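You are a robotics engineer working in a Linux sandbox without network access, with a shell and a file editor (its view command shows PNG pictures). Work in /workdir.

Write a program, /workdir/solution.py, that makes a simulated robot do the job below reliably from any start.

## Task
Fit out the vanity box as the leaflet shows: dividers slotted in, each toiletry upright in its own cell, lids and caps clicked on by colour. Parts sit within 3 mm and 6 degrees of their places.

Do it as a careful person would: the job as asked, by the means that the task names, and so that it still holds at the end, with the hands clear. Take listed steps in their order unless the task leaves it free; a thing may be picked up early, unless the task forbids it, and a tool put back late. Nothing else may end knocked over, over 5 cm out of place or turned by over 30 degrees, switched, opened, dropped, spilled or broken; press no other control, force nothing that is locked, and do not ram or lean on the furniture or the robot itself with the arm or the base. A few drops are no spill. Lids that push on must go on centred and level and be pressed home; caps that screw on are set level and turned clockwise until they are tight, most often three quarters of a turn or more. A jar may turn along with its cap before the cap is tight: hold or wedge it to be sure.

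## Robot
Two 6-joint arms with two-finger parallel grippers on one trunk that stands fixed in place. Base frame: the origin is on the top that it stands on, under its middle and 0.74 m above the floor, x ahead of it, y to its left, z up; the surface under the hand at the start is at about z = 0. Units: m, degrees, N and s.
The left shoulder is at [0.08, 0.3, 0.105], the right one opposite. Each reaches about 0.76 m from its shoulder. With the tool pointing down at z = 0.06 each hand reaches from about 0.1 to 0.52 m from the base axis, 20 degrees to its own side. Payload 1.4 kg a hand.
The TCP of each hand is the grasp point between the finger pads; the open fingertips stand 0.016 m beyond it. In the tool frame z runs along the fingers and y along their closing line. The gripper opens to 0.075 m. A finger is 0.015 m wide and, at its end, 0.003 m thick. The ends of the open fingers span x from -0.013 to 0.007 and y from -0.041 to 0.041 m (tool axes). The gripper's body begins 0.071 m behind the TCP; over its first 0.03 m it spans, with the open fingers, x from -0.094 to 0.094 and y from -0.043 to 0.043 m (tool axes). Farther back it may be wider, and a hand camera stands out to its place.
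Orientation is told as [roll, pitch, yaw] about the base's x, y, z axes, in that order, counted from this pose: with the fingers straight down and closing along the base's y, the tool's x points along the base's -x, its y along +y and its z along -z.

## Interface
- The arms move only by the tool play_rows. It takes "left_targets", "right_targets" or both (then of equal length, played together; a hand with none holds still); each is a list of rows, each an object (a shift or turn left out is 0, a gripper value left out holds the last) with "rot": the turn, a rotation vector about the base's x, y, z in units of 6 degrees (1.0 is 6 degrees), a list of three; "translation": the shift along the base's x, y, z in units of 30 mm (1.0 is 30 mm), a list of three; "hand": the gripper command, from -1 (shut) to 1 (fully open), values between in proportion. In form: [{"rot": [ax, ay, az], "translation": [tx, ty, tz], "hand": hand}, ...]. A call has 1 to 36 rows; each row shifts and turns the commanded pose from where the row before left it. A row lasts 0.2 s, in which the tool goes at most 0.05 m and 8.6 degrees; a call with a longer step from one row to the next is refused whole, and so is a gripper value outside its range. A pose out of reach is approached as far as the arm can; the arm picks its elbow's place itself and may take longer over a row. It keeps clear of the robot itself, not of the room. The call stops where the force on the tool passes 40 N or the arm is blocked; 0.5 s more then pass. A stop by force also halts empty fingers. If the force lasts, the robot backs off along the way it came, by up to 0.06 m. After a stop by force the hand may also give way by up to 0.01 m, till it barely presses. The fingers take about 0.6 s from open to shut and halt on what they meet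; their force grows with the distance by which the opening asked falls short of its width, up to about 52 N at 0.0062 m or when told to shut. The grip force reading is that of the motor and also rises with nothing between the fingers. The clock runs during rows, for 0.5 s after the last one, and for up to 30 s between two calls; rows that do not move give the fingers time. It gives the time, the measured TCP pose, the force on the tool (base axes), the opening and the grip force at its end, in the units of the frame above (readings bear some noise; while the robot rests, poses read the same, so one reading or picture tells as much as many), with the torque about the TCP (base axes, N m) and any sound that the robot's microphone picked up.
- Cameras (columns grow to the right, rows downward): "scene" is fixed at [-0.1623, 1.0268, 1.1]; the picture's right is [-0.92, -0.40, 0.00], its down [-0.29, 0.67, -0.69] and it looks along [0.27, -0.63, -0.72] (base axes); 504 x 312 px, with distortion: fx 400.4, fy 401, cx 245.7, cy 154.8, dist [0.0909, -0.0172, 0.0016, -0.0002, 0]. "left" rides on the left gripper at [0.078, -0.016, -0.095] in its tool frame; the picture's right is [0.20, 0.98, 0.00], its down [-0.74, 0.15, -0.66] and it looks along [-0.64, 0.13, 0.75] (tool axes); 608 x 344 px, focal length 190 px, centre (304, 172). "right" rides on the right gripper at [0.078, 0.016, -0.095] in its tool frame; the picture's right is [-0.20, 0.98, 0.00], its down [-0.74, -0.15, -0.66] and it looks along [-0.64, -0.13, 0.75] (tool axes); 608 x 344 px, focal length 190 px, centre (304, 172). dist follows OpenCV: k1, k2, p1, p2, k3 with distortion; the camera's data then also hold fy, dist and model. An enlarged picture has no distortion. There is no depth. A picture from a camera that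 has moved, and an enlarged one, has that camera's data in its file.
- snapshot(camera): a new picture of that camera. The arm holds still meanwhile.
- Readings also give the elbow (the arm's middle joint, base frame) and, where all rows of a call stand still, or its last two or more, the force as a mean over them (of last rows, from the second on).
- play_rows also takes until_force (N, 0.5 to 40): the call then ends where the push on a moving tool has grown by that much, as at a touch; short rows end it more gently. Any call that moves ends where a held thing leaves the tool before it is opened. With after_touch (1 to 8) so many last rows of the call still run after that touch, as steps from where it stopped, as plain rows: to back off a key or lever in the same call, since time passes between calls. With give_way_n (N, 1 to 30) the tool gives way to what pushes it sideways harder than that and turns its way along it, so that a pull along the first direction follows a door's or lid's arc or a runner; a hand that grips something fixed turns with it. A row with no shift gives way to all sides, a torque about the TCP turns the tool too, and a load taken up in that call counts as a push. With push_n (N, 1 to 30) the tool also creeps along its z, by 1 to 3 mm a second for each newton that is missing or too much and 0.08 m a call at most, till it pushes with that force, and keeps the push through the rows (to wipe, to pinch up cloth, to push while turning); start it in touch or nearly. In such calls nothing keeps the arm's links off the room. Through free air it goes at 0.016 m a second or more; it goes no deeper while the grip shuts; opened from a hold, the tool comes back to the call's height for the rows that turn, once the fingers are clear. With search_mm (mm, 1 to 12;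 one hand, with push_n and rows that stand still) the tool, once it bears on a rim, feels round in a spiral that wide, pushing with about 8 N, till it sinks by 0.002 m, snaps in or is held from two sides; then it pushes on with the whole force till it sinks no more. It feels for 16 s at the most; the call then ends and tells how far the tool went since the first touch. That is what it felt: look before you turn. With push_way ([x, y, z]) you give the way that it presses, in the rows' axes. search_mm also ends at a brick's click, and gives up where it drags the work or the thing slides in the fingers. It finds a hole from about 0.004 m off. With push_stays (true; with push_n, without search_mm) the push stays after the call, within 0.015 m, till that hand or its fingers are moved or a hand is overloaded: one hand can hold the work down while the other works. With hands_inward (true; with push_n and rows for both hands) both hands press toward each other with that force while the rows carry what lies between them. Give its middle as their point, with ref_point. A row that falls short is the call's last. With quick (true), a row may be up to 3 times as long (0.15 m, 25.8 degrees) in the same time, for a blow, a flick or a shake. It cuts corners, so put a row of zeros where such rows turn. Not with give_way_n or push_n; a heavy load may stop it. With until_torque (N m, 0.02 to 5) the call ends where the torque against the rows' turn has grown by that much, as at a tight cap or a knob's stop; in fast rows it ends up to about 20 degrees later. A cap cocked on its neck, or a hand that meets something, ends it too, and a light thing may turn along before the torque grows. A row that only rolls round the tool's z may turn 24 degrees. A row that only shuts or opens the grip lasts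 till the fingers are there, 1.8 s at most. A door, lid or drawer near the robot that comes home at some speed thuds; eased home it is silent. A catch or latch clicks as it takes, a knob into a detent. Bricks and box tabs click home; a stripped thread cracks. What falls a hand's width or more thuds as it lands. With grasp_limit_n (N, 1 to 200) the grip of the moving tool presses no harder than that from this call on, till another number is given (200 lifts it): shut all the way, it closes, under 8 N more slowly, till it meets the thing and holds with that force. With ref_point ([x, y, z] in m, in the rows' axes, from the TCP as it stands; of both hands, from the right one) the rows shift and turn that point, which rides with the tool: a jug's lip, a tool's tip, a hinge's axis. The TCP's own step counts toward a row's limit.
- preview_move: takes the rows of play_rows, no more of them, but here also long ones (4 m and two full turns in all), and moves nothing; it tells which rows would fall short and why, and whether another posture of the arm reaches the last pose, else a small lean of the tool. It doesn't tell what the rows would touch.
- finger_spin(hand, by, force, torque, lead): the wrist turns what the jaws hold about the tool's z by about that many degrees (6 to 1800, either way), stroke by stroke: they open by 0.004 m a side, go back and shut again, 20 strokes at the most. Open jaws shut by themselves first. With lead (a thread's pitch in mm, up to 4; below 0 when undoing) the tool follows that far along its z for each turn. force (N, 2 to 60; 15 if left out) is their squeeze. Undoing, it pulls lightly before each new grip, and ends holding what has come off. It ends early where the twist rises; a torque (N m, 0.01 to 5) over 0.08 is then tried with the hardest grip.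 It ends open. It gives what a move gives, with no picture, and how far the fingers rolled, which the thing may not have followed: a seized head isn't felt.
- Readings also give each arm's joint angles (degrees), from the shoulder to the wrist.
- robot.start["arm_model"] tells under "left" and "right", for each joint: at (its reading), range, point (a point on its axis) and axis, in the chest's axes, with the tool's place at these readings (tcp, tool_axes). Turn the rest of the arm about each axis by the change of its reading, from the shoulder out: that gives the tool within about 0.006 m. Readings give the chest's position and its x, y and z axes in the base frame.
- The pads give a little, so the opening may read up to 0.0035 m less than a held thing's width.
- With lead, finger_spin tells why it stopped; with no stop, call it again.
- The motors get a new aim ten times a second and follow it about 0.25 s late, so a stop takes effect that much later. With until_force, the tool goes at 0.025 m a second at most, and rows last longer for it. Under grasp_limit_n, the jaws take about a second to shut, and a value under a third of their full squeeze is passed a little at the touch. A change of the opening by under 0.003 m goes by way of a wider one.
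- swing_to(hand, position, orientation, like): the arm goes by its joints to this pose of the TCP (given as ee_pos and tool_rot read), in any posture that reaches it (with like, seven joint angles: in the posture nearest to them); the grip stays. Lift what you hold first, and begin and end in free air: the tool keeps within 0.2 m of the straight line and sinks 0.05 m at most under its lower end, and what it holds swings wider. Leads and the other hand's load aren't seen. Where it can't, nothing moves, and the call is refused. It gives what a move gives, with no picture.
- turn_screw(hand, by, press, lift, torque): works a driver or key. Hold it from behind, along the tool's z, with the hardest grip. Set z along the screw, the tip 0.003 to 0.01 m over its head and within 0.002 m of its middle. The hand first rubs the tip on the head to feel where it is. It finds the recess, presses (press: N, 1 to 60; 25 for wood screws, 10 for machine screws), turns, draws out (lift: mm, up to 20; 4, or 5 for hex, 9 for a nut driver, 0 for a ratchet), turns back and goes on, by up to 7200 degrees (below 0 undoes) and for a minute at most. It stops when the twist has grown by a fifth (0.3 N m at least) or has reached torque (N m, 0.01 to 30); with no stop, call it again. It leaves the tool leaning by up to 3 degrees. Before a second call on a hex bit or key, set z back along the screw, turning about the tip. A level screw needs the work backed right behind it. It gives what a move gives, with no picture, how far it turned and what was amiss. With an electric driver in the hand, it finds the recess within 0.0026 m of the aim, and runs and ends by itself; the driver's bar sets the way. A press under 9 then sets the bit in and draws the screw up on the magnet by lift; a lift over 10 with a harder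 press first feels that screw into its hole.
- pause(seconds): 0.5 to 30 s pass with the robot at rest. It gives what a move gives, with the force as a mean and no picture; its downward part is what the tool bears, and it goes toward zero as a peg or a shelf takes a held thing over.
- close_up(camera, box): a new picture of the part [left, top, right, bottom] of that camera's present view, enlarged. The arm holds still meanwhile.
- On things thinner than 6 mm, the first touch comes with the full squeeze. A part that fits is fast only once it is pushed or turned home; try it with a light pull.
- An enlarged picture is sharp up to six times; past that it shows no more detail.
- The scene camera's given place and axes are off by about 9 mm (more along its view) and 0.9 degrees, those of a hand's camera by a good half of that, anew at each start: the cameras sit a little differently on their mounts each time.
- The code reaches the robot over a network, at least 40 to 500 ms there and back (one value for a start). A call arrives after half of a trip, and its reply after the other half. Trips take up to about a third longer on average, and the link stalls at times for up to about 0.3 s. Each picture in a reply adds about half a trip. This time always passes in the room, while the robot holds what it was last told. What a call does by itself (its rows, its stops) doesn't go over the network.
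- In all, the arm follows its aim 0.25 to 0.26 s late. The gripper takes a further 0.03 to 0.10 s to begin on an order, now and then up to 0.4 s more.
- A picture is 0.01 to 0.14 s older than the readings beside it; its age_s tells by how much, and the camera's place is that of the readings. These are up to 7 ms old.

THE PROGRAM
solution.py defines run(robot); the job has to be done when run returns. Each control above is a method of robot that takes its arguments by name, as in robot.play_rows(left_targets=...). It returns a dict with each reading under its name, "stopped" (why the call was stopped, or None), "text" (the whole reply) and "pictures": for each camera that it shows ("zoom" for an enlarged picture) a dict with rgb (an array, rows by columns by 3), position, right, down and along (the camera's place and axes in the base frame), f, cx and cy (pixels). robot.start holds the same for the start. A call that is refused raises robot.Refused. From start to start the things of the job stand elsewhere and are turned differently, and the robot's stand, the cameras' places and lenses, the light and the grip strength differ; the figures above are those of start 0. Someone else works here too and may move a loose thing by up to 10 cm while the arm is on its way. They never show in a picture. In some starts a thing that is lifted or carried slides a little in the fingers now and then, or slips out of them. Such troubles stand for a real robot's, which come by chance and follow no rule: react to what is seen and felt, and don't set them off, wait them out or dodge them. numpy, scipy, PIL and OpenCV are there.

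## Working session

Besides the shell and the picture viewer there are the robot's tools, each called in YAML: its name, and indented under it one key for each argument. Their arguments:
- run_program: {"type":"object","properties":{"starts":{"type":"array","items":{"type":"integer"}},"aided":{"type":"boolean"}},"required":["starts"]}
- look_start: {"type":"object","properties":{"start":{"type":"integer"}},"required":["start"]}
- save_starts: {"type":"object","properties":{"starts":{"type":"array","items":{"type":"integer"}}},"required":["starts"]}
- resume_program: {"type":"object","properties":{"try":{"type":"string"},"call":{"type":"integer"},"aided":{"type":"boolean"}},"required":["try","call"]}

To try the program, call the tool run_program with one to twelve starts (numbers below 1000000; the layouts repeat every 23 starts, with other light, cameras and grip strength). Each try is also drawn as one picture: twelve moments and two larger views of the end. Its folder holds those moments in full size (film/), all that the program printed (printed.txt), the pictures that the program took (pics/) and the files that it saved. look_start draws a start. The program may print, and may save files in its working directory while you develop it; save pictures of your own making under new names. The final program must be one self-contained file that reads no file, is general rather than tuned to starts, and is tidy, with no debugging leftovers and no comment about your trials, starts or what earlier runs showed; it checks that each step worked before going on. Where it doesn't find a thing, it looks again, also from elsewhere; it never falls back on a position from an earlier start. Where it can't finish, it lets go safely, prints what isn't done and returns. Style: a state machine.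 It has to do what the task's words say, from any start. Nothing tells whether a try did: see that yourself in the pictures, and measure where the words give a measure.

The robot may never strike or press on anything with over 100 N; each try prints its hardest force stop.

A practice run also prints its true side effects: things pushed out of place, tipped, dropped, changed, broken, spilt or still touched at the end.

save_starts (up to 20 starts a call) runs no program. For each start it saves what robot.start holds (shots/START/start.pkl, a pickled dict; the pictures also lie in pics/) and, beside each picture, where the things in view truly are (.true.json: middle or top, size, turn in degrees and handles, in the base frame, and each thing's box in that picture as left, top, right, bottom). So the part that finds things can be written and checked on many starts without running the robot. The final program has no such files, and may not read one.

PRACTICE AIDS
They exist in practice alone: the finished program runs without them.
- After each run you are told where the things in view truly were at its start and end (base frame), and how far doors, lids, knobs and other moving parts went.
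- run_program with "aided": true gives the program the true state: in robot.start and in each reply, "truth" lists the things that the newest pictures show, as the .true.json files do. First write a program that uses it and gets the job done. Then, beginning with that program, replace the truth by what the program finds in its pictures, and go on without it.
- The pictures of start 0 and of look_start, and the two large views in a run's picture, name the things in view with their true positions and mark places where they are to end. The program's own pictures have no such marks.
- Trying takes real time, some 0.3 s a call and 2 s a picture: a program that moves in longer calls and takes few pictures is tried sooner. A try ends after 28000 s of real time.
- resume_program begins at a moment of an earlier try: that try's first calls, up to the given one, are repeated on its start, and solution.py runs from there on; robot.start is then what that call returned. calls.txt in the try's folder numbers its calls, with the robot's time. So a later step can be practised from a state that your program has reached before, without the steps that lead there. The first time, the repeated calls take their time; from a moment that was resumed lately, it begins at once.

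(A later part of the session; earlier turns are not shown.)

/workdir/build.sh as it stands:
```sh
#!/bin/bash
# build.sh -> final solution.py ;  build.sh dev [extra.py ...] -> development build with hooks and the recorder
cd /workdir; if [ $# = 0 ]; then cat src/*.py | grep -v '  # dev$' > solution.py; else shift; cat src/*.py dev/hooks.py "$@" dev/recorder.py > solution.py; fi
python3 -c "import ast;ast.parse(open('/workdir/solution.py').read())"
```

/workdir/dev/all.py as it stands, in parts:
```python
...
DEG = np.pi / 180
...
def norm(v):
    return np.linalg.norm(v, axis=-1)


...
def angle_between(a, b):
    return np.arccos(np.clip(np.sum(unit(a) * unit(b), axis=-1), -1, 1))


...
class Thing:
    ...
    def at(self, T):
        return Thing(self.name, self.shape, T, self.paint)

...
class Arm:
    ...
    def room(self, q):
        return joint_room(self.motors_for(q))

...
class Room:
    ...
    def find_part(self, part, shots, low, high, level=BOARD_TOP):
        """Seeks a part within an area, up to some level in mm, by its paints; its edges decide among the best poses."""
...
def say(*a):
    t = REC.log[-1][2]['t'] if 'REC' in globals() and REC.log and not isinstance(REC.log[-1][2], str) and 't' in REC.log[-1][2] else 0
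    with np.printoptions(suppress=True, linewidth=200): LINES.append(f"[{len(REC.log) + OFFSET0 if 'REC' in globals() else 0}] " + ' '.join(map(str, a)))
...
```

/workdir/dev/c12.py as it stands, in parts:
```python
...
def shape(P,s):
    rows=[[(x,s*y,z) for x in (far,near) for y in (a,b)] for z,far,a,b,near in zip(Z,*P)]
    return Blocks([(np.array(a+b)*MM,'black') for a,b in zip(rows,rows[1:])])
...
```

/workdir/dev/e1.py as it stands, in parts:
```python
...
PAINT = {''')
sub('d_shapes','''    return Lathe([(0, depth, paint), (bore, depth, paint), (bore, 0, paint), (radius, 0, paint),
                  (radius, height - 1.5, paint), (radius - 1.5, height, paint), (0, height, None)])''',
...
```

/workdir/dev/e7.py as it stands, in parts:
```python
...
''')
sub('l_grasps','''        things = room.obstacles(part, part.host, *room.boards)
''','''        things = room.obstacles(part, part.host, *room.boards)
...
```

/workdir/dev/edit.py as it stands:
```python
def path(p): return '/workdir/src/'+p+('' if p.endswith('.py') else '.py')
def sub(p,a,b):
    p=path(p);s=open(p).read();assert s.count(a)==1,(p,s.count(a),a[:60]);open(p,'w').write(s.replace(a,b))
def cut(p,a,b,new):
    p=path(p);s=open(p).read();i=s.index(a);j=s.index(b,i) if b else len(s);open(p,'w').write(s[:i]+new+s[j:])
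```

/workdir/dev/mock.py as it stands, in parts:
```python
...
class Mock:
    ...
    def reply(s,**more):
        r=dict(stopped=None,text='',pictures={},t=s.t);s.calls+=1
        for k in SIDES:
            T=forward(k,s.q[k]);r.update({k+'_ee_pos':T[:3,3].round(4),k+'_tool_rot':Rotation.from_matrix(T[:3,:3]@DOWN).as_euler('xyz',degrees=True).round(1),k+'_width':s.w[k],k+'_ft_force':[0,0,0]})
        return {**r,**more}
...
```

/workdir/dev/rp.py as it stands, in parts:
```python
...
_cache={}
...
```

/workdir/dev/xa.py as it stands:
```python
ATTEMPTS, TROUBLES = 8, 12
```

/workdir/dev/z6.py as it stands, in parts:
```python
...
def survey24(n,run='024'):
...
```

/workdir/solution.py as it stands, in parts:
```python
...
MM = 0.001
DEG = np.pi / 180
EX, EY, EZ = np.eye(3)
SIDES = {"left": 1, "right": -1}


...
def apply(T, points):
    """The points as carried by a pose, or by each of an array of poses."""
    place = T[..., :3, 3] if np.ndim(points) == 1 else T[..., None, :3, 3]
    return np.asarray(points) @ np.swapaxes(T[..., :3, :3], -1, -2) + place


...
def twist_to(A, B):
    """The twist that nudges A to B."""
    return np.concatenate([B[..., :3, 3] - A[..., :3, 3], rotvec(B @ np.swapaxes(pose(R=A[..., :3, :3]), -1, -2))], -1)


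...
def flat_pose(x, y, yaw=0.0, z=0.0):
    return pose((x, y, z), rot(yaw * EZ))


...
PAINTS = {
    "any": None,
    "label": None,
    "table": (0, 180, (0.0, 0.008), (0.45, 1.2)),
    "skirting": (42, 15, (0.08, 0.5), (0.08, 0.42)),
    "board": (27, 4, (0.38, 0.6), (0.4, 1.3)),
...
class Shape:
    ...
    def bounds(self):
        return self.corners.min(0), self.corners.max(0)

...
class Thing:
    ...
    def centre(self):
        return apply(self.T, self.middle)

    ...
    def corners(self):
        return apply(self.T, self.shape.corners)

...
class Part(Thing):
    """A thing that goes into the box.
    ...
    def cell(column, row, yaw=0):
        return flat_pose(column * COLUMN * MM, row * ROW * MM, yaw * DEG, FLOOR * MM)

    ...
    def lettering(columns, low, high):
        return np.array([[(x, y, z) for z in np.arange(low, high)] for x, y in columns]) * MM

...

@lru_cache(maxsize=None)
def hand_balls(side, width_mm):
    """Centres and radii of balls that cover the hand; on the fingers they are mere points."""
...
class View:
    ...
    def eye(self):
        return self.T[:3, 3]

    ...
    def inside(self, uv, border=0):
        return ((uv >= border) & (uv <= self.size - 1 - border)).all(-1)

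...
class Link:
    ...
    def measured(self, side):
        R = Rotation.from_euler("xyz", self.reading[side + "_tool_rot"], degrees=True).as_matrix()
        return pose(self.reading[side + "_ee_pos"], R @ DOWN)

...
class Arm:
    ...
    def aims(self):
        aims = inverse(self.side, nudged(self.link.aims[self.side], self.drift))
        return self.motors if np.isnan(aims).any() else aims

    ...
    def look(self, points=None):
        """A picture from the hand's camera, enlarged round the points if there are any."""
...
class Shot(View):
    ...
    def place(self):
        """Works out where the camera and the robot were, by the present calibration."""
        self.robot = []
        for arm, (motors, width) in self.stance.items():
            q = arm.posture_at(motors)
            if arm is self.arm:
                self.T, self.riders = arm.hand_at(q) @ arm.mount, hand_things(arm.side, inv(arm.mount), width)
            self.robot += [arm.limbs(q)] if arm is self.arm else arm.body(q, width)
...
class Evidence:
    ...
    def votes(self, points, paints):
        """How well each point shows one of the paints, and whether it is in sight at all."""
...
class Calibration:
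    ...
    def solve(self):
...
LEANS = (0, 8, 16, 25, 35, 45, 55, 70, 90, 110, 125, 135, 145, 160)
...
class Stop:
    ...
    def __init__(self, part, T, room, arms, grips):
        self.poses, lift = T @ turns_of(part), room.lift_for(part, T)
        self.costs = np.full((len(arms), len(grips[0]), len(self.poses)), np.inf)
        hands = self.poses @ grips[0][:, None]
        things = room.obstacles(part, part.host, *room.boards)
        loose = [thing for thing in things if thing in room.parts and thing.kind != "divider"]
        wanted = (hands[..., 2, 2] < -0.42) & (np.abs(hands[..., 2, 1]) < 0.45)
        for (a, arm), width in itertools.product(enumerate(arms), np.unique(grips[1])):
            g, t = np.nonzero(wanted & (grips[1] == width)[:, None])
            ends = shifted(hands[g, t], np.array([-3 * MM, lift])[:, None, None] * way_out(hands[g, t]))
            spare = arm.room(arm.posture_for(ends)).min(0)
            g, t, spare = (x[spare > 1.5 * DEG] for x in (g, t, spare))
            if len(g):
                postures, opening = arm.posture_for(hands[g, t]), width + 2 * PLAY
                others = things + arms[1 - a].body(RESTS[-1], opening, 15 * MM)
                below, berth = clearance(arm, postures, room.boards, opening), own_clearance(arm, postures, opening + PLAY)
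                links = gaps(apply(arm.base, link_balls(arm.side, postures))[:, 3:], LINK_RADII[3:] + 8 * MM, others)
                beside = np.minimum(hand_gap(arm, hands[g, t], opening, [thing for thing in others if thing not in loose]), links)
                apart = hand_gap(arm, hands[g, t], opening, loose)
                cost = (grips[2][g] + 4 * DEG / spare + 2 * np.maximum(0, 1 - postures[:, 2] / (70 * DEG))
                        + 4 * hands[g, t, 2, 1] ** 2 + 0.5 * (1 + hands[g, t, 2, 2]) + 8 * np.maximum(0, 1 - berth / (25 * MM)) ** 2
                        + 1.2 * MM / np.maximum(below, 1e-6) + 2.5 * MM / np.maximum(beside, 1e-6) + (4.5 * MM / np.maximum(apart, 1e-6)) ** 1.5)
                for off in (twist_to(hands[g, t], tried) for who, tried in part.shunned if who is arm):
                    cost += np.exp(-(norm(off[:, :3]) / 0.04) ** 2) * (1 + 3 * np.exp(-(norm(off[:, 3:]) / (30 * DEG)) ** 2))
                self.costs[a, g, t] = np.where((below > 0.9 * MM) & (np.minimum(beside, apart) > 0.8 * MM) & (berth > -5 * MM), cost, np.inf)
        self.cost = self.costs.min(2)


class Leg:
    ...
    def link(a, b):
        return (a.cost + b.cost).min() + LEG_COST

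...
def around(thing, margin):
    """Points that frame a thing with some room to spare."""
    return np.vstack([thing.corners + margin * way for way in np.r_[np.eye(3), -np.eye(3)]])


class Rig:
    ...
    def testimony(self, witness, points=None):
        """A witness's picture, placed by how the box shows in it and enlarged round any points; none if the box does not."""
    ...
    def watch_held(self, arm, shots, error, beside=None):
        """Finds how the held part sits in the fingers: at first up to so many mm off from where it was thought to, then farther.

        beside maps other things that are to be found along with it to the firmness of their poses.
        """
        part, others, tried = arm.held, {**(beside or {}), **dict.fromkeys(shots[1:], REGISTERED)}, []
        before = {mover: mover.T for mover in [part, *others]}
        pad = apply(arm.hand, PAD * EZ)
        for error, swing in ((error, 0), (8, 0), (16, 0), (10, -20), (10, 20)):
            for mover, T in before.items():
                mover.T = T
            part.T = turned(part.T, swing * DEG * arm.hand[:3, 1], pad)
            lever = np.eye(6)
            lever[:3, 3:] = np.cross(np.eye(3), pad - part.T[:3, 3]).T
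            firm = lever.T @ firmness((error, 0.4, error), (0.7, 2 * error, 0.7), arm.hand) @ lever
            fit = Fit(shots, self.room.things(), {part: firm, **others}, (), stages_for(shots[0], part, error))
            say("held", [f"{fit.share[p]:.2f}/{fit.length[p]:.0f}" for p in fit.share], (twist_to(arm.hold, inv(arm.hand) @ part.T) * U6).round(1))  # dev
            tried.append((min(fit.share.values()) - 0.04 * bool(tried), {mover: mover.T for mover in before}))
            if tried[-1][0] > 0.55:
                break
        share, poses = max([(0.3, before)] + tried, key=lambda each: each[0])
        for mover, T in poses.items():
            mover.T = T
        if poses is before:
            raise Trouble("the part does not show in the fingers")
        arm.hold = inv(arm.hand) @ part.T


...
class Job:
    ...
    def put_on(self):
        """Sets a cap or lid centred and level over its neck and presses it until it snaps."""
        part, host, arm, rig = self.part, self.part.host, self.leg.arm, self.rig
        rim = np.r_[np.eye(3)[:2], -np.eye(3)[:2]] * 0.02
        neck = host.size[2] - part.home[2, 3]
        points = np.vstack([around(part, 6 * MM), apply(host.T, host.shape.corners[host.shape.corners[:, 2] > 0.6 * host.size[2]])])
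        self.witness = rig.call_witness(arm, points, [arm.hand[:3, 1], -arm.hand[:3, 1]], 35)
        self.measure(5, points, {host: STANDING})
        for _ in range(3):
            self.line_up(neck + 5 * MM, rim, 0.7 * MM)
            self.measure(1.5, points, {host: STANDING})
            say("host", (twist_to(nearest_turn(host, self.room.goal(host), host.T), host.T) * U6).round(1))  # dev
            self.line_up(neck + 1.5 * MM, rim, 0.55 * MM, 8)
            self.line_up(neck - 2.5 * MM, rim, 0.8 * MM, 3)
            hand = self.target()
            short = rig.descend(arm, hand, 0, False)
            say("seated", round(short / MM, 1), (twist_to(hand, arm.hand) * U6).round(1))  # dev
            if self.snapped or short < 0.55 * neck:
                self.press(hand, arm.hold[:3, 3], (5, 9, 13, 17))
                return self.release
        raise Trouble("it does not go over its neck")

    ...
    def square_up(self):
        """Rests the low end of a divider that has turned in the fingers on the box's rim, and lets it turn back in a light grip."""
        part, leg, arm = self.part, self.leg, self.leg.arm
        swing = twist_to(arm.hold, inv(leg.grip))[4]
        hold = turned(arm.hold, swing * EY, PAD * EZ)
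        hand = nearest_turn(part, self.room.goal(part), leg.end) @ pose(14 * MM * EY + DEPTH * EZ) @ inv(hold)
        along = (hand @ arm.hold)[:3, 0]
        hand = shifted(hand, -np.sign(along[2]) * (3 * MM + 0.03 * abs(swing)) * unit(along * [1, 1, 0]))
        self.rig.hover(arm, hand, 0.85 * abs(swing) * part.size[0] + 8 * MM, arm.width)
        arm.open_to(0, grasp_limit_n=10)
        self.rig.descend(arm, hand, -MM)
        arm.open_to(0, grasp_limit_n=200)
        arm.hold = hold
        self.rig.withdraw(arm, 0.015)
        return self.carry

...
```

```bash
cd /workdir/dev; cat > z13.py <<'EOF'
from z6 import *
import rp,re
for spec in sys.argv[1:]:
    run,n=spec.split('_');rp._cache.clear()
    job,V=survey24(int(n),run);room=job.room;D=rp.CUR['D']
    tr={}
    for name,k,r,_ in D['log'][:100]:
        if not isinstance(r,str) and r.get('truth'):
            t=r['truth'];t=t['things'] if isinstance(t,dict) else t
            for x in t: tr.setdefault(x['name'],x['centre'])
    old={m[1]:m[2] for m in re.finditer(r'found (.*) \[(.*)\]',open(f'/workdir/runs/{run}_start{n}/say.txt').read().split('== orient')[0])}
    covers=sorted([p for p in room.parts if p.host],key=lambda p:-p.reach);was={p:p.T for p in covers}
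    for p in covers: p.T=None
    out=[];core.say=lambda *a:out.append(a)
    for p in covers:
        room.find_part(p,V,*room.table)
        print(spec,p.name.ljust(15),out[-1][2][:3],'old',old[p.name][:15],'moved',None if p.T is None else (round(norm(p.centre-p.at(was[p]).centre)*1e3),round(angle_between(p.T[:3,2],was[p][:3,2])/DEG)),'true off',None if p.T is None or p.name not in tr else round(norm(p.centre-tr[p.name])*1e3),flush=True)
EOF
export OMP_NUM_THREADS=1 OPENBLAS_NUM_THREADS=1; (timeout 560 python3 z13.py 044_86 044_87 044_88 044_89 044_90 044_91 044_92 044_93 > o1.txt 2>&1 &  timeout 560 python3 z13.py 038_78 038_79 038_80 038_81 038_82 038_83 038_84 038_85 > o2.txt 2>&1; wait); cat o1.txt o2.txt
```

```text
044_86 cold cream lid  [1.78 1.76 0.6 ] old 1.48 1.3  1.29  moved (0, 1) true off 9
044_86 face clay lid   [1.5  1.46 0.6 ] old 0.79 0.73 0.62  moved (1, 4) true off None
044_86 balm lid        [1.96 0.6 ] old 1.7 0.6 moved (0, 2) true off None
044_86 hair oil cap    [1.43 1.4  0.6 ] old 1.1  0.87 0.79  moved (0, 1) true off 9
044_86 rose water cap  [1.62 1.62 1.54] old 1.43 1.39 1.28  moved (2, 4) true off 11
044_87 cold cream lid  [1.76 1.75 0.6 ] old 1.12 0.78 0.78  moved (1, 4) true off 9
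044_87 face clay lid   [1.38 1.36 0.6 ] old 0.97 0.94 0.87  moved (8, 4) true off None
044_87 balm lid        [1.66 1.66 0.6 ] old 1.17 1.15 0.91  moved (2, 2) true off None
044_87 hair oil cap    [1.21 1.18 0.83] old 0.78 0.72 0.67  moved (5, 96) true off 8
044_87 rose water cap  [1.22 1.18 1.11] old 1.21 1.14 1.05  moved (2, 5) true off 11
044_88 cold cream lid  [1.79 1.77 0.6 ] old 1.77 0.6  moved (0, 1) true off None
044_88 face clay lid   [1.58 0.6 ] old 1.47 0.6  moved (0, 1) true off None
044_88 balm lid        [1.73 1.7  1.53] old 1.74 1.72 0.6  moved (1, 5) true off None
044_88 hair oil cap    [1.45 1.13 0.92] old 1.43 1.15 1.09  moved (1, 4) true off 10
044_88 rose water cap  [1.57 1.57 1.45] old 1.48 1.44 1.4   moved (1, 3) true off 6
044_89 cold cream lid  [1.96 1.95 0.6 ] old 1.9  1.66 0.6  moved (1, 5) true off None
044_89 face clay lid   [1.45 1.43 1.41] old 1.41 1.4  1.38  moved (0, 1) true off None
044_89 balm lid        [1.92 1.92 0.6 ] old 1.89 0.6  moved (1, 3) true off None
044_89 hair oil cap    [1.55 1.2  0.6 ] old 1.17 1.15 1.07  moved (2, 176) true off 9
044_89 rose water cap  [1.5  1.49 1.11] old 1.21 1.1  1.08  moved (1, 3) true off 10
044_90 cold cream lid  [1.77 1.75 1.72] old 1.54 1.51 1.48  moved (1, 2) true off None
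044_90 face clay lid   [1.39 0.6 ] old 1.38 0.6  moved (1, 3) true off None
044_90 balm lid        [1.67 1.63 0.6 ] old 1.28 1.14 1.1   moved (1, 2) true off None
044_90 hair oil cap    [1.44 0.6 ] old 1.03 0.97 0.94  moved (1, 3) true off 11
044_90 rose water cap  [1.6  1.58 1.58] old 1.23 1.23 1.07  moved (4, 93) true off 11
044_91 cold cream lid  [1.71 1.71 1.43] old 1.66 1.43 1.34  moved (1, 1) true off None
044_91 face clay lid   [1.58 0.6 ] old 1.52 0.6  moved (0, 0) true off None
044_91 balm lid        [1.36 1.32 0.6 ] old 0.99 0.82 0.81  moved (1, 2) true off None
044_91 hair oil cap    [1.41 1.4  0.6 ] old 1.1  0.93 0.89  moved (1, 3) true off 6
044_91 rose water cap  [1.52 1.49 1.45] old 1.59 1.39 1.39  moved (1, 4) true off 8
044_92 cold cream lid  [1.83 1.78 0.6 ] old 1.79 0.6  moved (0, 1) true off 2
044_92 face clay lid   [1.54 1.46 0.6 ] old 0.85 0.83 0.63  moved (1, 3) true off None
044_92 balm lid        [1.83 1.82 0.6 ] old 1.39 1.36 1.05  moved (1, 4) true off 3
044_92 hair oil cap    [1.21 1.2  0.83] old 0.81 0.76 0.7   moved (0, 180) true off 5
044_92 rose water cap  [1.36 1.22 1.18] old 1.31 1.28 1.26  moved (1, 179) true off 4
044_93 cold cream lid  [1.89 0.6 ] old 1.48 1.24 1.23  moved (1, 2) true off None
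044_93 face clay lid   [1.33 1.3  0.6 ] old 1.05 0.97 0.83  moved (1, 1) true off None
044_93 balm lid        [1.77 1.76 1.73] old 1.63 1.6  1.54  moved (1, 2) true off None
044_93 hair oil cap    [1.32 1.32 0.81] old 0.71 0.68 0.67  moved (1, 178) true off 2
044_93 rose water cap  [1.49 1.49 1.47] old 1.45 1.42 1.32  moved (0, 4) true off 2
038_78 cold cream lid  [1.69 1.68 1.62] old 1.48 1.36 1.34  moved (2, 2) true off 8
038_78 face clay lid   [1.48 0.6 ] old 1.3 0.6 moved (1, 2) true off None
038_78 balm lid        [1.82 1.81 0.6 ] old 1.63 1.5  1.43  moved (1, 2) true off 11
038_78 hair oil cap    [1.44 1.42 0.6 ] old 1.22 1.07 1.06  moved (0, 3) true off 9
038_78 rose water cap  [1.39 1.38 1.35] old 1.51 1.43 1.37  moved (1, 5) true off 11
038_79 cold cream lid  [1.85 1.82 0.6 ] old 1.77 1.75 1.57  moved (0, 0) true off 8
038_79 face clay lid   [1.78 0.6 ] old 1.76 0.6  moved (0, 2) true off None
038_79 balm lid        [1.87 1.85 1.84] old 1.71 1.66 1.33  moved (2, 6) true off 6
038_79 hair oil cap    [1.54 0.6 ] old 1.27 1.23 1.23  moved (0, 179) true off 9
038_79 rose water cap  [1.66 1.34 1.33] old 1.61 1.61 1.39  moved (0, 3) true off 10
038_80 cold cream lid  [1.86 1.86 0.6 ] old 1.64 0.6  moved (1, 2) true off None
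038_80 face clay lid   [1.15 1.15 1.04] old 1.06 1.06 1.04  moved (0, 0) true off None
038_80 balm lid        [1.86 1.83 1.55] old 1.82 1.79 1.52  moved (1, 5) true off None
038_80 hair oil cap    [1.34 1.33 0.96] old 1.08 0.97 0.86  moved (1, 3) true off 1
038_80 rose water cap  [1.52 1.52 1.2 ] old 1.46 1.3  1.26  moved (1, 4) true off 2
038_81 cold cream lid  [1.73 1.7  0.6 ] old 1.48 0.6  moved (1, 3) true off 3
038_81 face clay lid   [1.25 1.19 1.  ] old 1.2  1.15 1.03  moved (1, 1) true off None
038_81 balm lid        [1.67 1.65 0.6 ] old 1.17 1.16 0.92  moved (8, 1) true off None
038_81 hair oil cap    [1.44 1.43 0.6 ] old 1.18 0.98 0.92  moved (1, 2) true off 9
038_81 rose water cap  [1.55 1.52 1.49] old 1.44 1.41 1.38  moved (3, 98) true off 13
038_82 cold cream lid  [1.93 1.91 0.6 ] old 1.79 0.6  moved (1, 6) true off 8
038_82 face clay lid   [1.27 1.23 0.6 ] old 1.18 0.98 0.95  moved (0, 1) true off None
038_82 balm lid        [1.99 0.6 ] old 1.88 0.6  moved (1, 3) true off None
038_82 hair oil cap    [1.36 1.12 1.03] old 1.05 1.04 0.98  moved (0, 179) true off 10
038_82 rose water cap  [1.7  1.66 0.6 ] old 1.67 1.47 1.44  moved (1, 7) true off 11
038_83 cold cream lid  [1.78 1.75 0.6 ] old 1.67 1.66 1.23  moved (1, 3) true off None
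038_83 face clay lid   [1.54 0.6 ] old 1.52 0.6  moved (1, 2) true off None
038_83 balm lid        [1.71 1.67 1.57] old 1.5  1.46 1.44  moved (2, 5) true off None
038_83 hair oil cap    [1.27 1.23 1.22] old 1.33 1.19 1.15  moved (1, 4) true off 10
038_83 rose water cap  [1.42 1.35 1.34] old 1.32 1.31 1.24  moved (5, 78) true off 14
038_84 cold cream lid  [1.81 1.78 1.76] old 1.72 1.71 1.69  moved (9, 2) true off 19
038_84 face clay lid   [1.26 1.1  1.07] old 1.11 1.08 1.05  moved (0, 2) true off None
038_84 balm lid        [1.78 1.76 0.6 ] old 1.53 1.22 1.17  moved (2, 3) true off None
038_84 hair oil cap    [1.28 1.27 1.17] old 1.02 0.8  0.8   moved (0, 3) true off 18
038_84 rose water cap  [1.48 1.46 1.43] old 1.43 1.38 1.3   moved (1, 7) true off 24
038_85 cold cream lid  [1.83 1.82 1.8 ] old 1.24 1.23 1.22  moved (1, 4) true off 12
038_85 face clay lid   [1.62 1.61 1.44] old 1.65 1.63 0.6  moved (0, 2) true off 4
038_85 balm lid        [2.03 0.6 ] old 1.65 1.65 1.2   moved (2, 6) true off 9
038_85 hair oil cap    [1.47 1.14 1.09] old 1.29 1.17 1.    moved (1, 3) true off 9
038_85 rose water cap  [1.33 1.32 1.3 ] old 1.38 1.35 1.23  moved (3, 86) true off 5
```

```bash
cd /workdir; python3 - <<'EOF'
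import glob
fs=sorted(glob.glob('src/*.py'))
for i,f in enumerate(fs):
    s=open(f).read().strip('\n')+'\n'
    open(f,'w').write(('\n\n' if i else '')+s)
EOF
./build.sh; python3 -m pyflakes solution.py; python3 -m pycodestyle --version; awk '{l=length($0); if(l>140)a++; if(l>130)b++; if(l>120)c++} END{print a,b,c,NR}' solution.py
python3 - <<'EOF'
import ast,collections,re
src=open('/workdir/solution.py').read();t=ast.parse(src)
words=collections.Counter(re.findall(r'\w+',src))
for n in ast.walk(t):
    if isinstance(n,(ast.FunctionDef,ast.ClassDef)) and words[n.name]<2: print('unused',n.name)
    if isinstance(n,ast.Name) and isinstance(n.ctx,ast.Store) and words[n.id]<2: print('unused name',n.id,n.lineno)
    if isinstance(n,ast.Attribute) and isinstance(n.ctx,ast.Store) and words[n.attr]<2: print('unused attr',n.attr,n.lineno)
    if isinstance(n,ast.FunctionDef):
        loads={x.id for x in ast.walk(n) if isinstance(x,ast.Name) and isinstance(x.ctx,ast.Load)}
        for x in ast.walk(n):
            if isinstance(x,ast.Name) and isinstance(x.ctx,ast.Store) and x.id not in loads and x.id!='_': print('local unused',n.name,x.id,x.lineno)
        for a in n.args.args:
            if a.arg not in loads and a.arg!='self': print('arg unused',n.name,a.arg)
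EOF
grep -n -i -E "debug|todo|trial |start [0-9]|say\(|LINES|note" solution.py | head; awk 'length($0)>130 {print NR": "length($0)": "$0}' solution.py | cut -c1-220
```

```text
7 23 83 2873
arg unused lines eye
local unused watch_held share 2361
180:    """What all solids share. Each has corners, and can cast rays, give its lines and tell distances."""
244:    def lines(self, eye):
286:    def lines(self, eye):
287:        """The rings, and the lines along which the sight from the eye grazes the bands."""
291:        lines = [self.rings]
295:            lines.append(np.stack(ends, 1)[np.abs(cos) < 1])
296:        return np.vstack(lines)
663:    lines = apply(thing.T, thing.shape.lines(apply(inv(thing.T), view.eye)))
664:    pieces = np.ceil(norm(lines[:, 1] - lines[:, 0]) / (8 * MM) + 1e-9).astype(int)
665:    line = np.repeat(np.arange(len(lines)), pieces)
490: 144:         return Part(name, "carton", shape, paint, cell(column, 0), (10, height), None, lettering(columns, 0.64 * height - 6, 0.64 * height + 6))
791: 135:                 gain = np.log(total[..., 0]) @ worth * width ** 2 - 0.5 * np.sum((moves + strayed) @ self.prior * (moves + strayed), 1)
792: 134:                 moves = np.linalg.solve(gained + self.prior, ((weight * offset).sum(2) @ J - self.prior @ strayed)[..., None])[..., 0]
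925: 136:     """The connection to the robot: its arms, its latest readings, the covers heard to snap on, and the pose each hand was last told."""
1214: 137:         self.link.aims[self.side], self.drift, self.astray = self.link.measured(self.side) if reply["stopped"] else T, np.zeros(6), False
1303: 133:             like = view.like(name, at) if PAINTS[name] else np.maximum(view.like("white", at), view.like(thing.paint, at)).clip(0.55)
1384: 134:             + [((60, y, 90), (60, y, 98), 68) for y in (-300, 300)] + [((65, y - 78, 40), (65, y + 78, 40), 40) for y in (-300, 300)]]
1786: 144:         points = np.r_[place[:2], 0.4 * thing.shape.bounds[1][2] + 0.01] + 0.5 * thing.reach * np.r_[np.eye(3)[:2], -np.eye(3)[:2], [[0, 0, 0]]]
1787: 138:         merit = np.array([each.votes(points, thing.cues)[1].mean() * each.view.f / norm(points[-1] - each.view.eye) for each in evidence])
1803: 146:         return (low < thing.centre[:2]).all() and (thing.centre[:2] < high).all() and min(others) > 0.3 * np.ptp(thing.shape.bounds, axis=0).min()
1821: 141:         moves = [flat_pose(*xy, yaw * DEG) for xy in itertools.product(np.arange(-0.1, 0.101, 0.008), repeat=2) for yaw in range(-30, 31, 6)]
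1955: 133:         shown = (shot.inside(uv, 2) & (depth > norm(to) - 1.5 * MM) & (norm(np.diff(uv, axis=2)).min(2, keepdims=True) > 0.6)).all(2)
2014: 131:     heights = [h for h in high - np.array((2.5, 4, 5.5, 7, 10, 13) if part.kind == "cover" else (4, 8, 13, 20, 30)) if h > low + 3]
2019: 146:     for side, lean, x, h in itertools.product(sides, np.unique([LEANS, np.negative(LEANS)]), np.unique([offsets, np.negative(offsets)]), heights):
2071: 132:                         + 4 * hands[g, t, 2, 1] ** 2 + 0.5 * (1 + hands[g, t, 2, 2]) + 8 * np.maximum(0, 1 - berth / (25 * MM)) ** 2
2072: 145:                         + 1.2 * MM / np.maximum(below, 1e-6) + 2.5 * MM / np.maximum(beside, 1e-6) + (4.5 * MM / np.maximum(apart, 1e-6)) ** 1.5)
2075: 141:                 self.costs[a, g, t] = np.where((below > 0.9 * MM) & (np.minimum(beside, apart) > 0.8 * MM) & (berth > -5 * MM), cost, np.inf)
2091: 132:     points = np.array([(x, y, 0.0) for x in np.arange(x0 + 0.05, x1 - 0.05, 0.015) for y in np.arange(y0 + 0.06, y1 - 0.06, 0.015)])
2510: 131:             as_planned = norm(part.centre - part.at(leg.start).centre) < 8 * MM and norm(twist_to(leg.start, part.T)[3:]) < 6 * DEG
2611: 137:         self.rig.watch_held(arm, [own if points is None else arm.look(points)] + self.rig.testimony(self.witness, points), error, beside)
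2664: 132:         points = np.vstack([around(part, 6 * MM), apply(host.T, host.shape.corners[host.shape.corners[:, 2] > 0.6 * host.size[2]])])
2747: 132:                 points = np.array([(*(last + radius * np.array(way)), 0.02) for way in itertools.product((-0.7, 0, 0.7), repeat=2)])
2825: 132:         """Rests the low end of a divider that has turned in the fingers on the box's rim, and lets it turn back in a light grip."""
python3.13: No module named pyflakes
python3.13: No module named pycodestyle
```

```bash
cd /workdir/dev; cat > e5.py <<'EOF'
from edit import *
sub('d_shapes','''        return Part(name, "carton", shape, paint, cell(column, 0), (10, height), None, lettering(columns, 0.64 * height - 6, 0.64 * height + 6))
''','''        printed = lettering(columns, 0.64 * height - 6, 0.64 * height + 6)
        return Part(name, "carton", shape, paint, cell(column, 0), (10, height), None, printed)
''')
sub('e_view','''                gain = np.log(total[..., 0]) @ worth * width ** 2 - 0.5 * np.sum((moves + strayed) @ self.prior * (moves + strayed), 1)
                moves = np.linalg.solve(gained + self.prior, ((weight * offset).sum(2) @ J - self.prior @ strayed)[..., None])[..., 0]
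''','''                strain = 0.5 * np.sum((moves + strayed) @ self.prior * (moves + strayed), 1)
                gain = np.log(total[..., 0]) @ worth * width ** 2 - strain
                pull = (weight * offset).sum(2) @ J - self.prior @ strayed
                moves = np.linalg.solve(gained + self.prior, pull[..., None])[..., 0]
''')
sub('g_arm','''    """The connection to the robot: its arms, its latest readings, the covers heard to snap on, and the pose each hand was last told."""
''','''    """The connection to the robot.

    It keeps the arms, the latest readings, the count of covers heard to snap on, and the pose each hand was last told.
    """
''')
sub('g_arm','''        self.link.aims[self.side], self.drift, self.astray = self.link.measured(self.side) if reply["stopped"] else T, np.zeros(6), False
''','''        self.link.aims[self.side] = self.link.measured(self.side) if reply["stopped"] else T
        self.drift, self.astray = np.zeros(6), False
''')
sub('h_search','''            like = view.like(name, at) if PAINTS[name] else np.maximum(view.like("white", at), view.like(thing.paint, at)).clip(0.55)
''','''            if PAINTS[name]:
                like = view.like(name, at)
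            else:
                like = np.maximum(view.like("white", at), view.like(thing.paint, at)).clip(0.55)
''')
sub('i_paths','''            + [((60, y, 90), (60, y, 98), 68) for y in (-300, 300)] + [((65''','''            + [((60, y, 90), (60, y, 98), 68) for y in (-300, 300)]
            + [((65''')
sub('k_room','''        points = np.r_[place[:2], 0.4 * thing.shape.bounds[1][2] + 0.01] + 0.5 * thing.reach * np.r_[np.eye(3)[:2], -np.eye(3)[:2], [[0, 0, 0]]]
        merit = np.array([each.votes(points, thing.cues)[1].mean() * each.view.f / norm(points[-1] - each.view.eye) for each in evidence])
''','''        middle = np.r_[place[:2], 0.4 * thing.shape.bounds[1][2] + 0.01]
        points = middle + 0.5 * thing.reach * np.vstack([COMPASS, 0 * EZ])
        merit = np.array([each.votes(points, thing.cues)[1].mean() * each.view.f / norm(middle - each.view.eye)
                          for each in evidence])
''')
sub('a_geometry','''EX, EY, EZ = np.eye(3)
''','''EX, EY, EZ = np.eye(3)
COMPASS = np.array([EX, EY, -EX, -EY])
''')
sub('n_job','rim = np.r_[np.eye(3)[:2], -np.eye(3)[:2]] * 0.02\n        neck = host.size[2] - part.home[2, 3]\n','rim, neck = 0.02 * COMPASS, host.size[2] - part.home[2, 3]\n')
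sub('k_room','''        return (low < thing.centre[:2]).all() and (thing.centre[:2] < high).all() and min(others) > 0.3 * np.ptp(thing.shape.bounds, axis=0).min()
''','''        over_table = (low < thing.centre[:2]).all() and (thing.centre[:2] < high).all()
        return over_table and min(others) > 0.3 * np.ptp(thing.shape.bounds, axis=0).min()
''')
sub('k_room','''        moves = [flat_pose(*xy, yaw * DEG) for xy in itertools.product(np.arange(-0.1, 0.101, 0.008), repeat=2) for yaw in range(-30, 31, 6)]
''','''        steps = np.arange(-0.1, 0.101, 0.008)
        moves = [flat_pose(x, y, yaw * DEG) for x, y, yaw in itertools.product(steps, steps, range(-30, 31, 6))]
''')
sub('k_room','''        shown = (shot.inside(uv, 2) & (depth > norm(to) - 1.5 * MM) & (norm(np.diff(uv, axis=2)).min(2, keepdims=True) > 0.6)).all(2)
''','''        legible = norm(np.diff(uv, axis=2)).min(2, keepdims=True) > 0.6
        shown = (shot.inside(uv, 2) & (depth > norm(to) - 1.5 * MM) & legible).all(2)
''')
sub('l_grasps','''    heights = [h for h in high - np.array((2.5, 4, 5.5, 7, 10, 13) if part.kind == "cover" else (4, 8, 13, 20, 30)) if h > low + 3]
    sides, offsets = (0, 90) if part.kind == "carton" else (0,), (0, 14, 45, 58, 70) if part.kind == "divider" else (0,)
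''','''    depths = (2.5, 4, 5.5, 7, 10, 13) if part.kind == "cover" else (4, 8, 13, 20, 30)
    heights = [high - depth for depth in depths if high - depth > low + 3]
    sides = (0, 90) if part.kind == "carton" else (0,)
    offsets = either_way((0, 14, 45, 58, 70)) if part.kind == "divider" else (0,)
''')
sub('l_grasps','np.unique([LEANS, np.negative(LEANS)]), np.unique([offsets, np.negative(offsets)]), heights):','either_way(LEANS), offsets, heights):')
sub('l_grasps','''@lru_cache(maxsize=None)
def grips_of''','''def either_way(values):
    return np.unique([values, np.negative(values)])


@lru_cache(maxsize=None)
def grips_of''')
cut('l_grasps','                cost = (grips[2][g]','                for off in','''                below, beside, apart = np.maximum([below, beside, apart], 1e-6)
                awkward = 4 * DEG / spare + 2 * np.maximum(0, 1 - postures[:, 2] / (70 * DEG))
                leaning = 4 * hands[g, t, 2, 1] ** 2 + 0.5 * (1 + hands[g, t, 2, 2])
                cramped = 1.2 * MM / below + 2.5 * MM / beside + (4.5 * MM / apart) ** 1.5
                cost = grips[2][g] + awkward + leaning + cramped + 8 * np.maximum(0, 1 - berth / (25 * MM)) ** 2
''')
sub('l_grasps','''                self.costs[a, g, t] = np.where((below > 0.9 * MM) & (np.minimum(beside, apart) > 0.8 * MM) & (berth > -5 * MM), cost, np.inf)
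''','''                fits = (below > 0.9 * MM) & (np.minimum(beside, apart) > 0.8 * MM) & (berth > -5 * MM)
                self.costs[a, g, t] = np.where(fits, cost, np.inf)
''')
sub('l_grasps','''    points = np.array([(x, y, 0.0) for x in np.arange(x0 + 0.05, x1 - 0.05, 0.015) for y in np.arange(y0 + 0.06, y1 - 0.06, 0.015)])
''','''    xs, ys = np.arange(x0 + 0.05, x1 - 0.05, 0.015), np.arange(y0 + 0.06, y1 - 0.06, 0.015)
    points = np.array([(x, y, 0.0) for x in xs for y in ys])
''')
sub('n_job','''            as_planned = norm(part.centre - part.at(leg.start).centre) < 8 * MM and norm(twist_to(leg.start, part.T)[3:]) < 6 * DEG
''','''            shift, turn = norm(part.centre - part.at(leg.start).centre), norm(twist_to(leg.start, part.T)[3:])
            as_planned = shift < 8 * MM and turn < 6 * DEG
''')
sub('n_job','''        self.rig.watch_held(arm, [own if points is None else arm.look(points)] + self.rig.testimony(self.witness, points), error, beside)
''','''        shots = [own if points is None else arm.look(points)] + self.rig.testimony(self.witness, points)
        self.rig.watch_held(arm, shots, error, beside)
''')
sub('n_job','''        points = np.vstack([around(part, 6 * MM), apply(host.T, host.shape.corners[host.shape.corners[:, 2] > 0.6 * host.size[2]])])
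''','''        points = np.vstack([around(part, 6 * MM), host.corners[host.shape.corners[:, 2] > 0.6 * host.size[2]]])
''')
sub('n_job','''                points = np.array([(*(last + radius * np.array(way)), 0.02) for way in itertools.product((-0.7, 0, 0.7), repeat=2)])
''','''                points = np.r_[last, 0.02] + radius * np.array([(x, y, 0) for x in (-0.7, 0, 0.7) for y in (-0.7, 0, 0.7)])
''')
sub('n_job','''        """Rests the low end of a divider that has turned in the fingers on the box's rim, and lets it turn back in a light grip."""
''','''        """Rests the low end of a divider that has turned in the fingers on the box's rim; in a light grip it turns back."""
''')
sub('m_rig','        share, poses = max([(0.3, before)] + tried, key=lambda each: each[0])','        poses = max([(0.3, before)] + tried, key=lambda each: each[0])[1]')
EOF
python3 e5.py; cd ..; ./build.sh; awk 'length($0)>124 {print NR": "length($0)": "$0}' solution.py | cut -c1-200 | wc -l; cd dev; python3 z3.py 044_start92@1029 037_start71@335 | cut -c1-200; python3 z4.py 044_start92@978 038_start84@547; cd ..; rm -rf src_045; cp -r src src_045; ./build.sh dev dev/xa.py
```

```text
25
== 044_start92@1029 1029 approach [('left', array([68., 23., 68., 65., 72., 54.])), ('right', array([ -1., -42., 112.,  75.,  90.,  -1.]))]
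  go right [  0. -35.  90.  10.  90.   0.] ok | from ([], 'own', 40) [40. 47. 50. 50. 50. 50. 50.] | to ([], 'own', 144) [50. 50. 50. 50. 50. 50. 50. 50. 50. 50.] ([], 'own', 144)
  go left [ 67.  53.  37.  84.  74. 103.] ok | from ([], 'own', 105) [50. 50. 50. 50. 50. 50. 50. 50. 50. 50.] | to ([('finger', 11), ('hand', 16)], 'own', 63) [11.  1. -8. -7.  0.  3.  8.  5. -2. -1.
== 037_start71@335 335 recover [('left', array([ 95.,  22.,  93.,  63., 136.,  97.])), ('right', array([ -1., -43., 113.,  75.,  90.,  -1.]))]
  go left [ 94.  35.  74.  81. 133.  96.] ok | from ([], 'own', 35) [31. 31. 47. 48. 49. 50. 50. 50. 50. 50.] | to ([], 'own', 43) [34. 43. 50. 50. 50. 50. 50. 50. 50. 50.] ([], 'own', 43)
044_start92@978 face clay lid (0.82, 990.0, 0.99, 0.0) [-0.2  0.1  2.8 -0.7  1.9 -0. ]
038_start84@547 cotton bud tub (0.74, 1362.0, 0.2, 89.0) [ 2.7  7.7  0.1  0.  -0.7  0.2]
```

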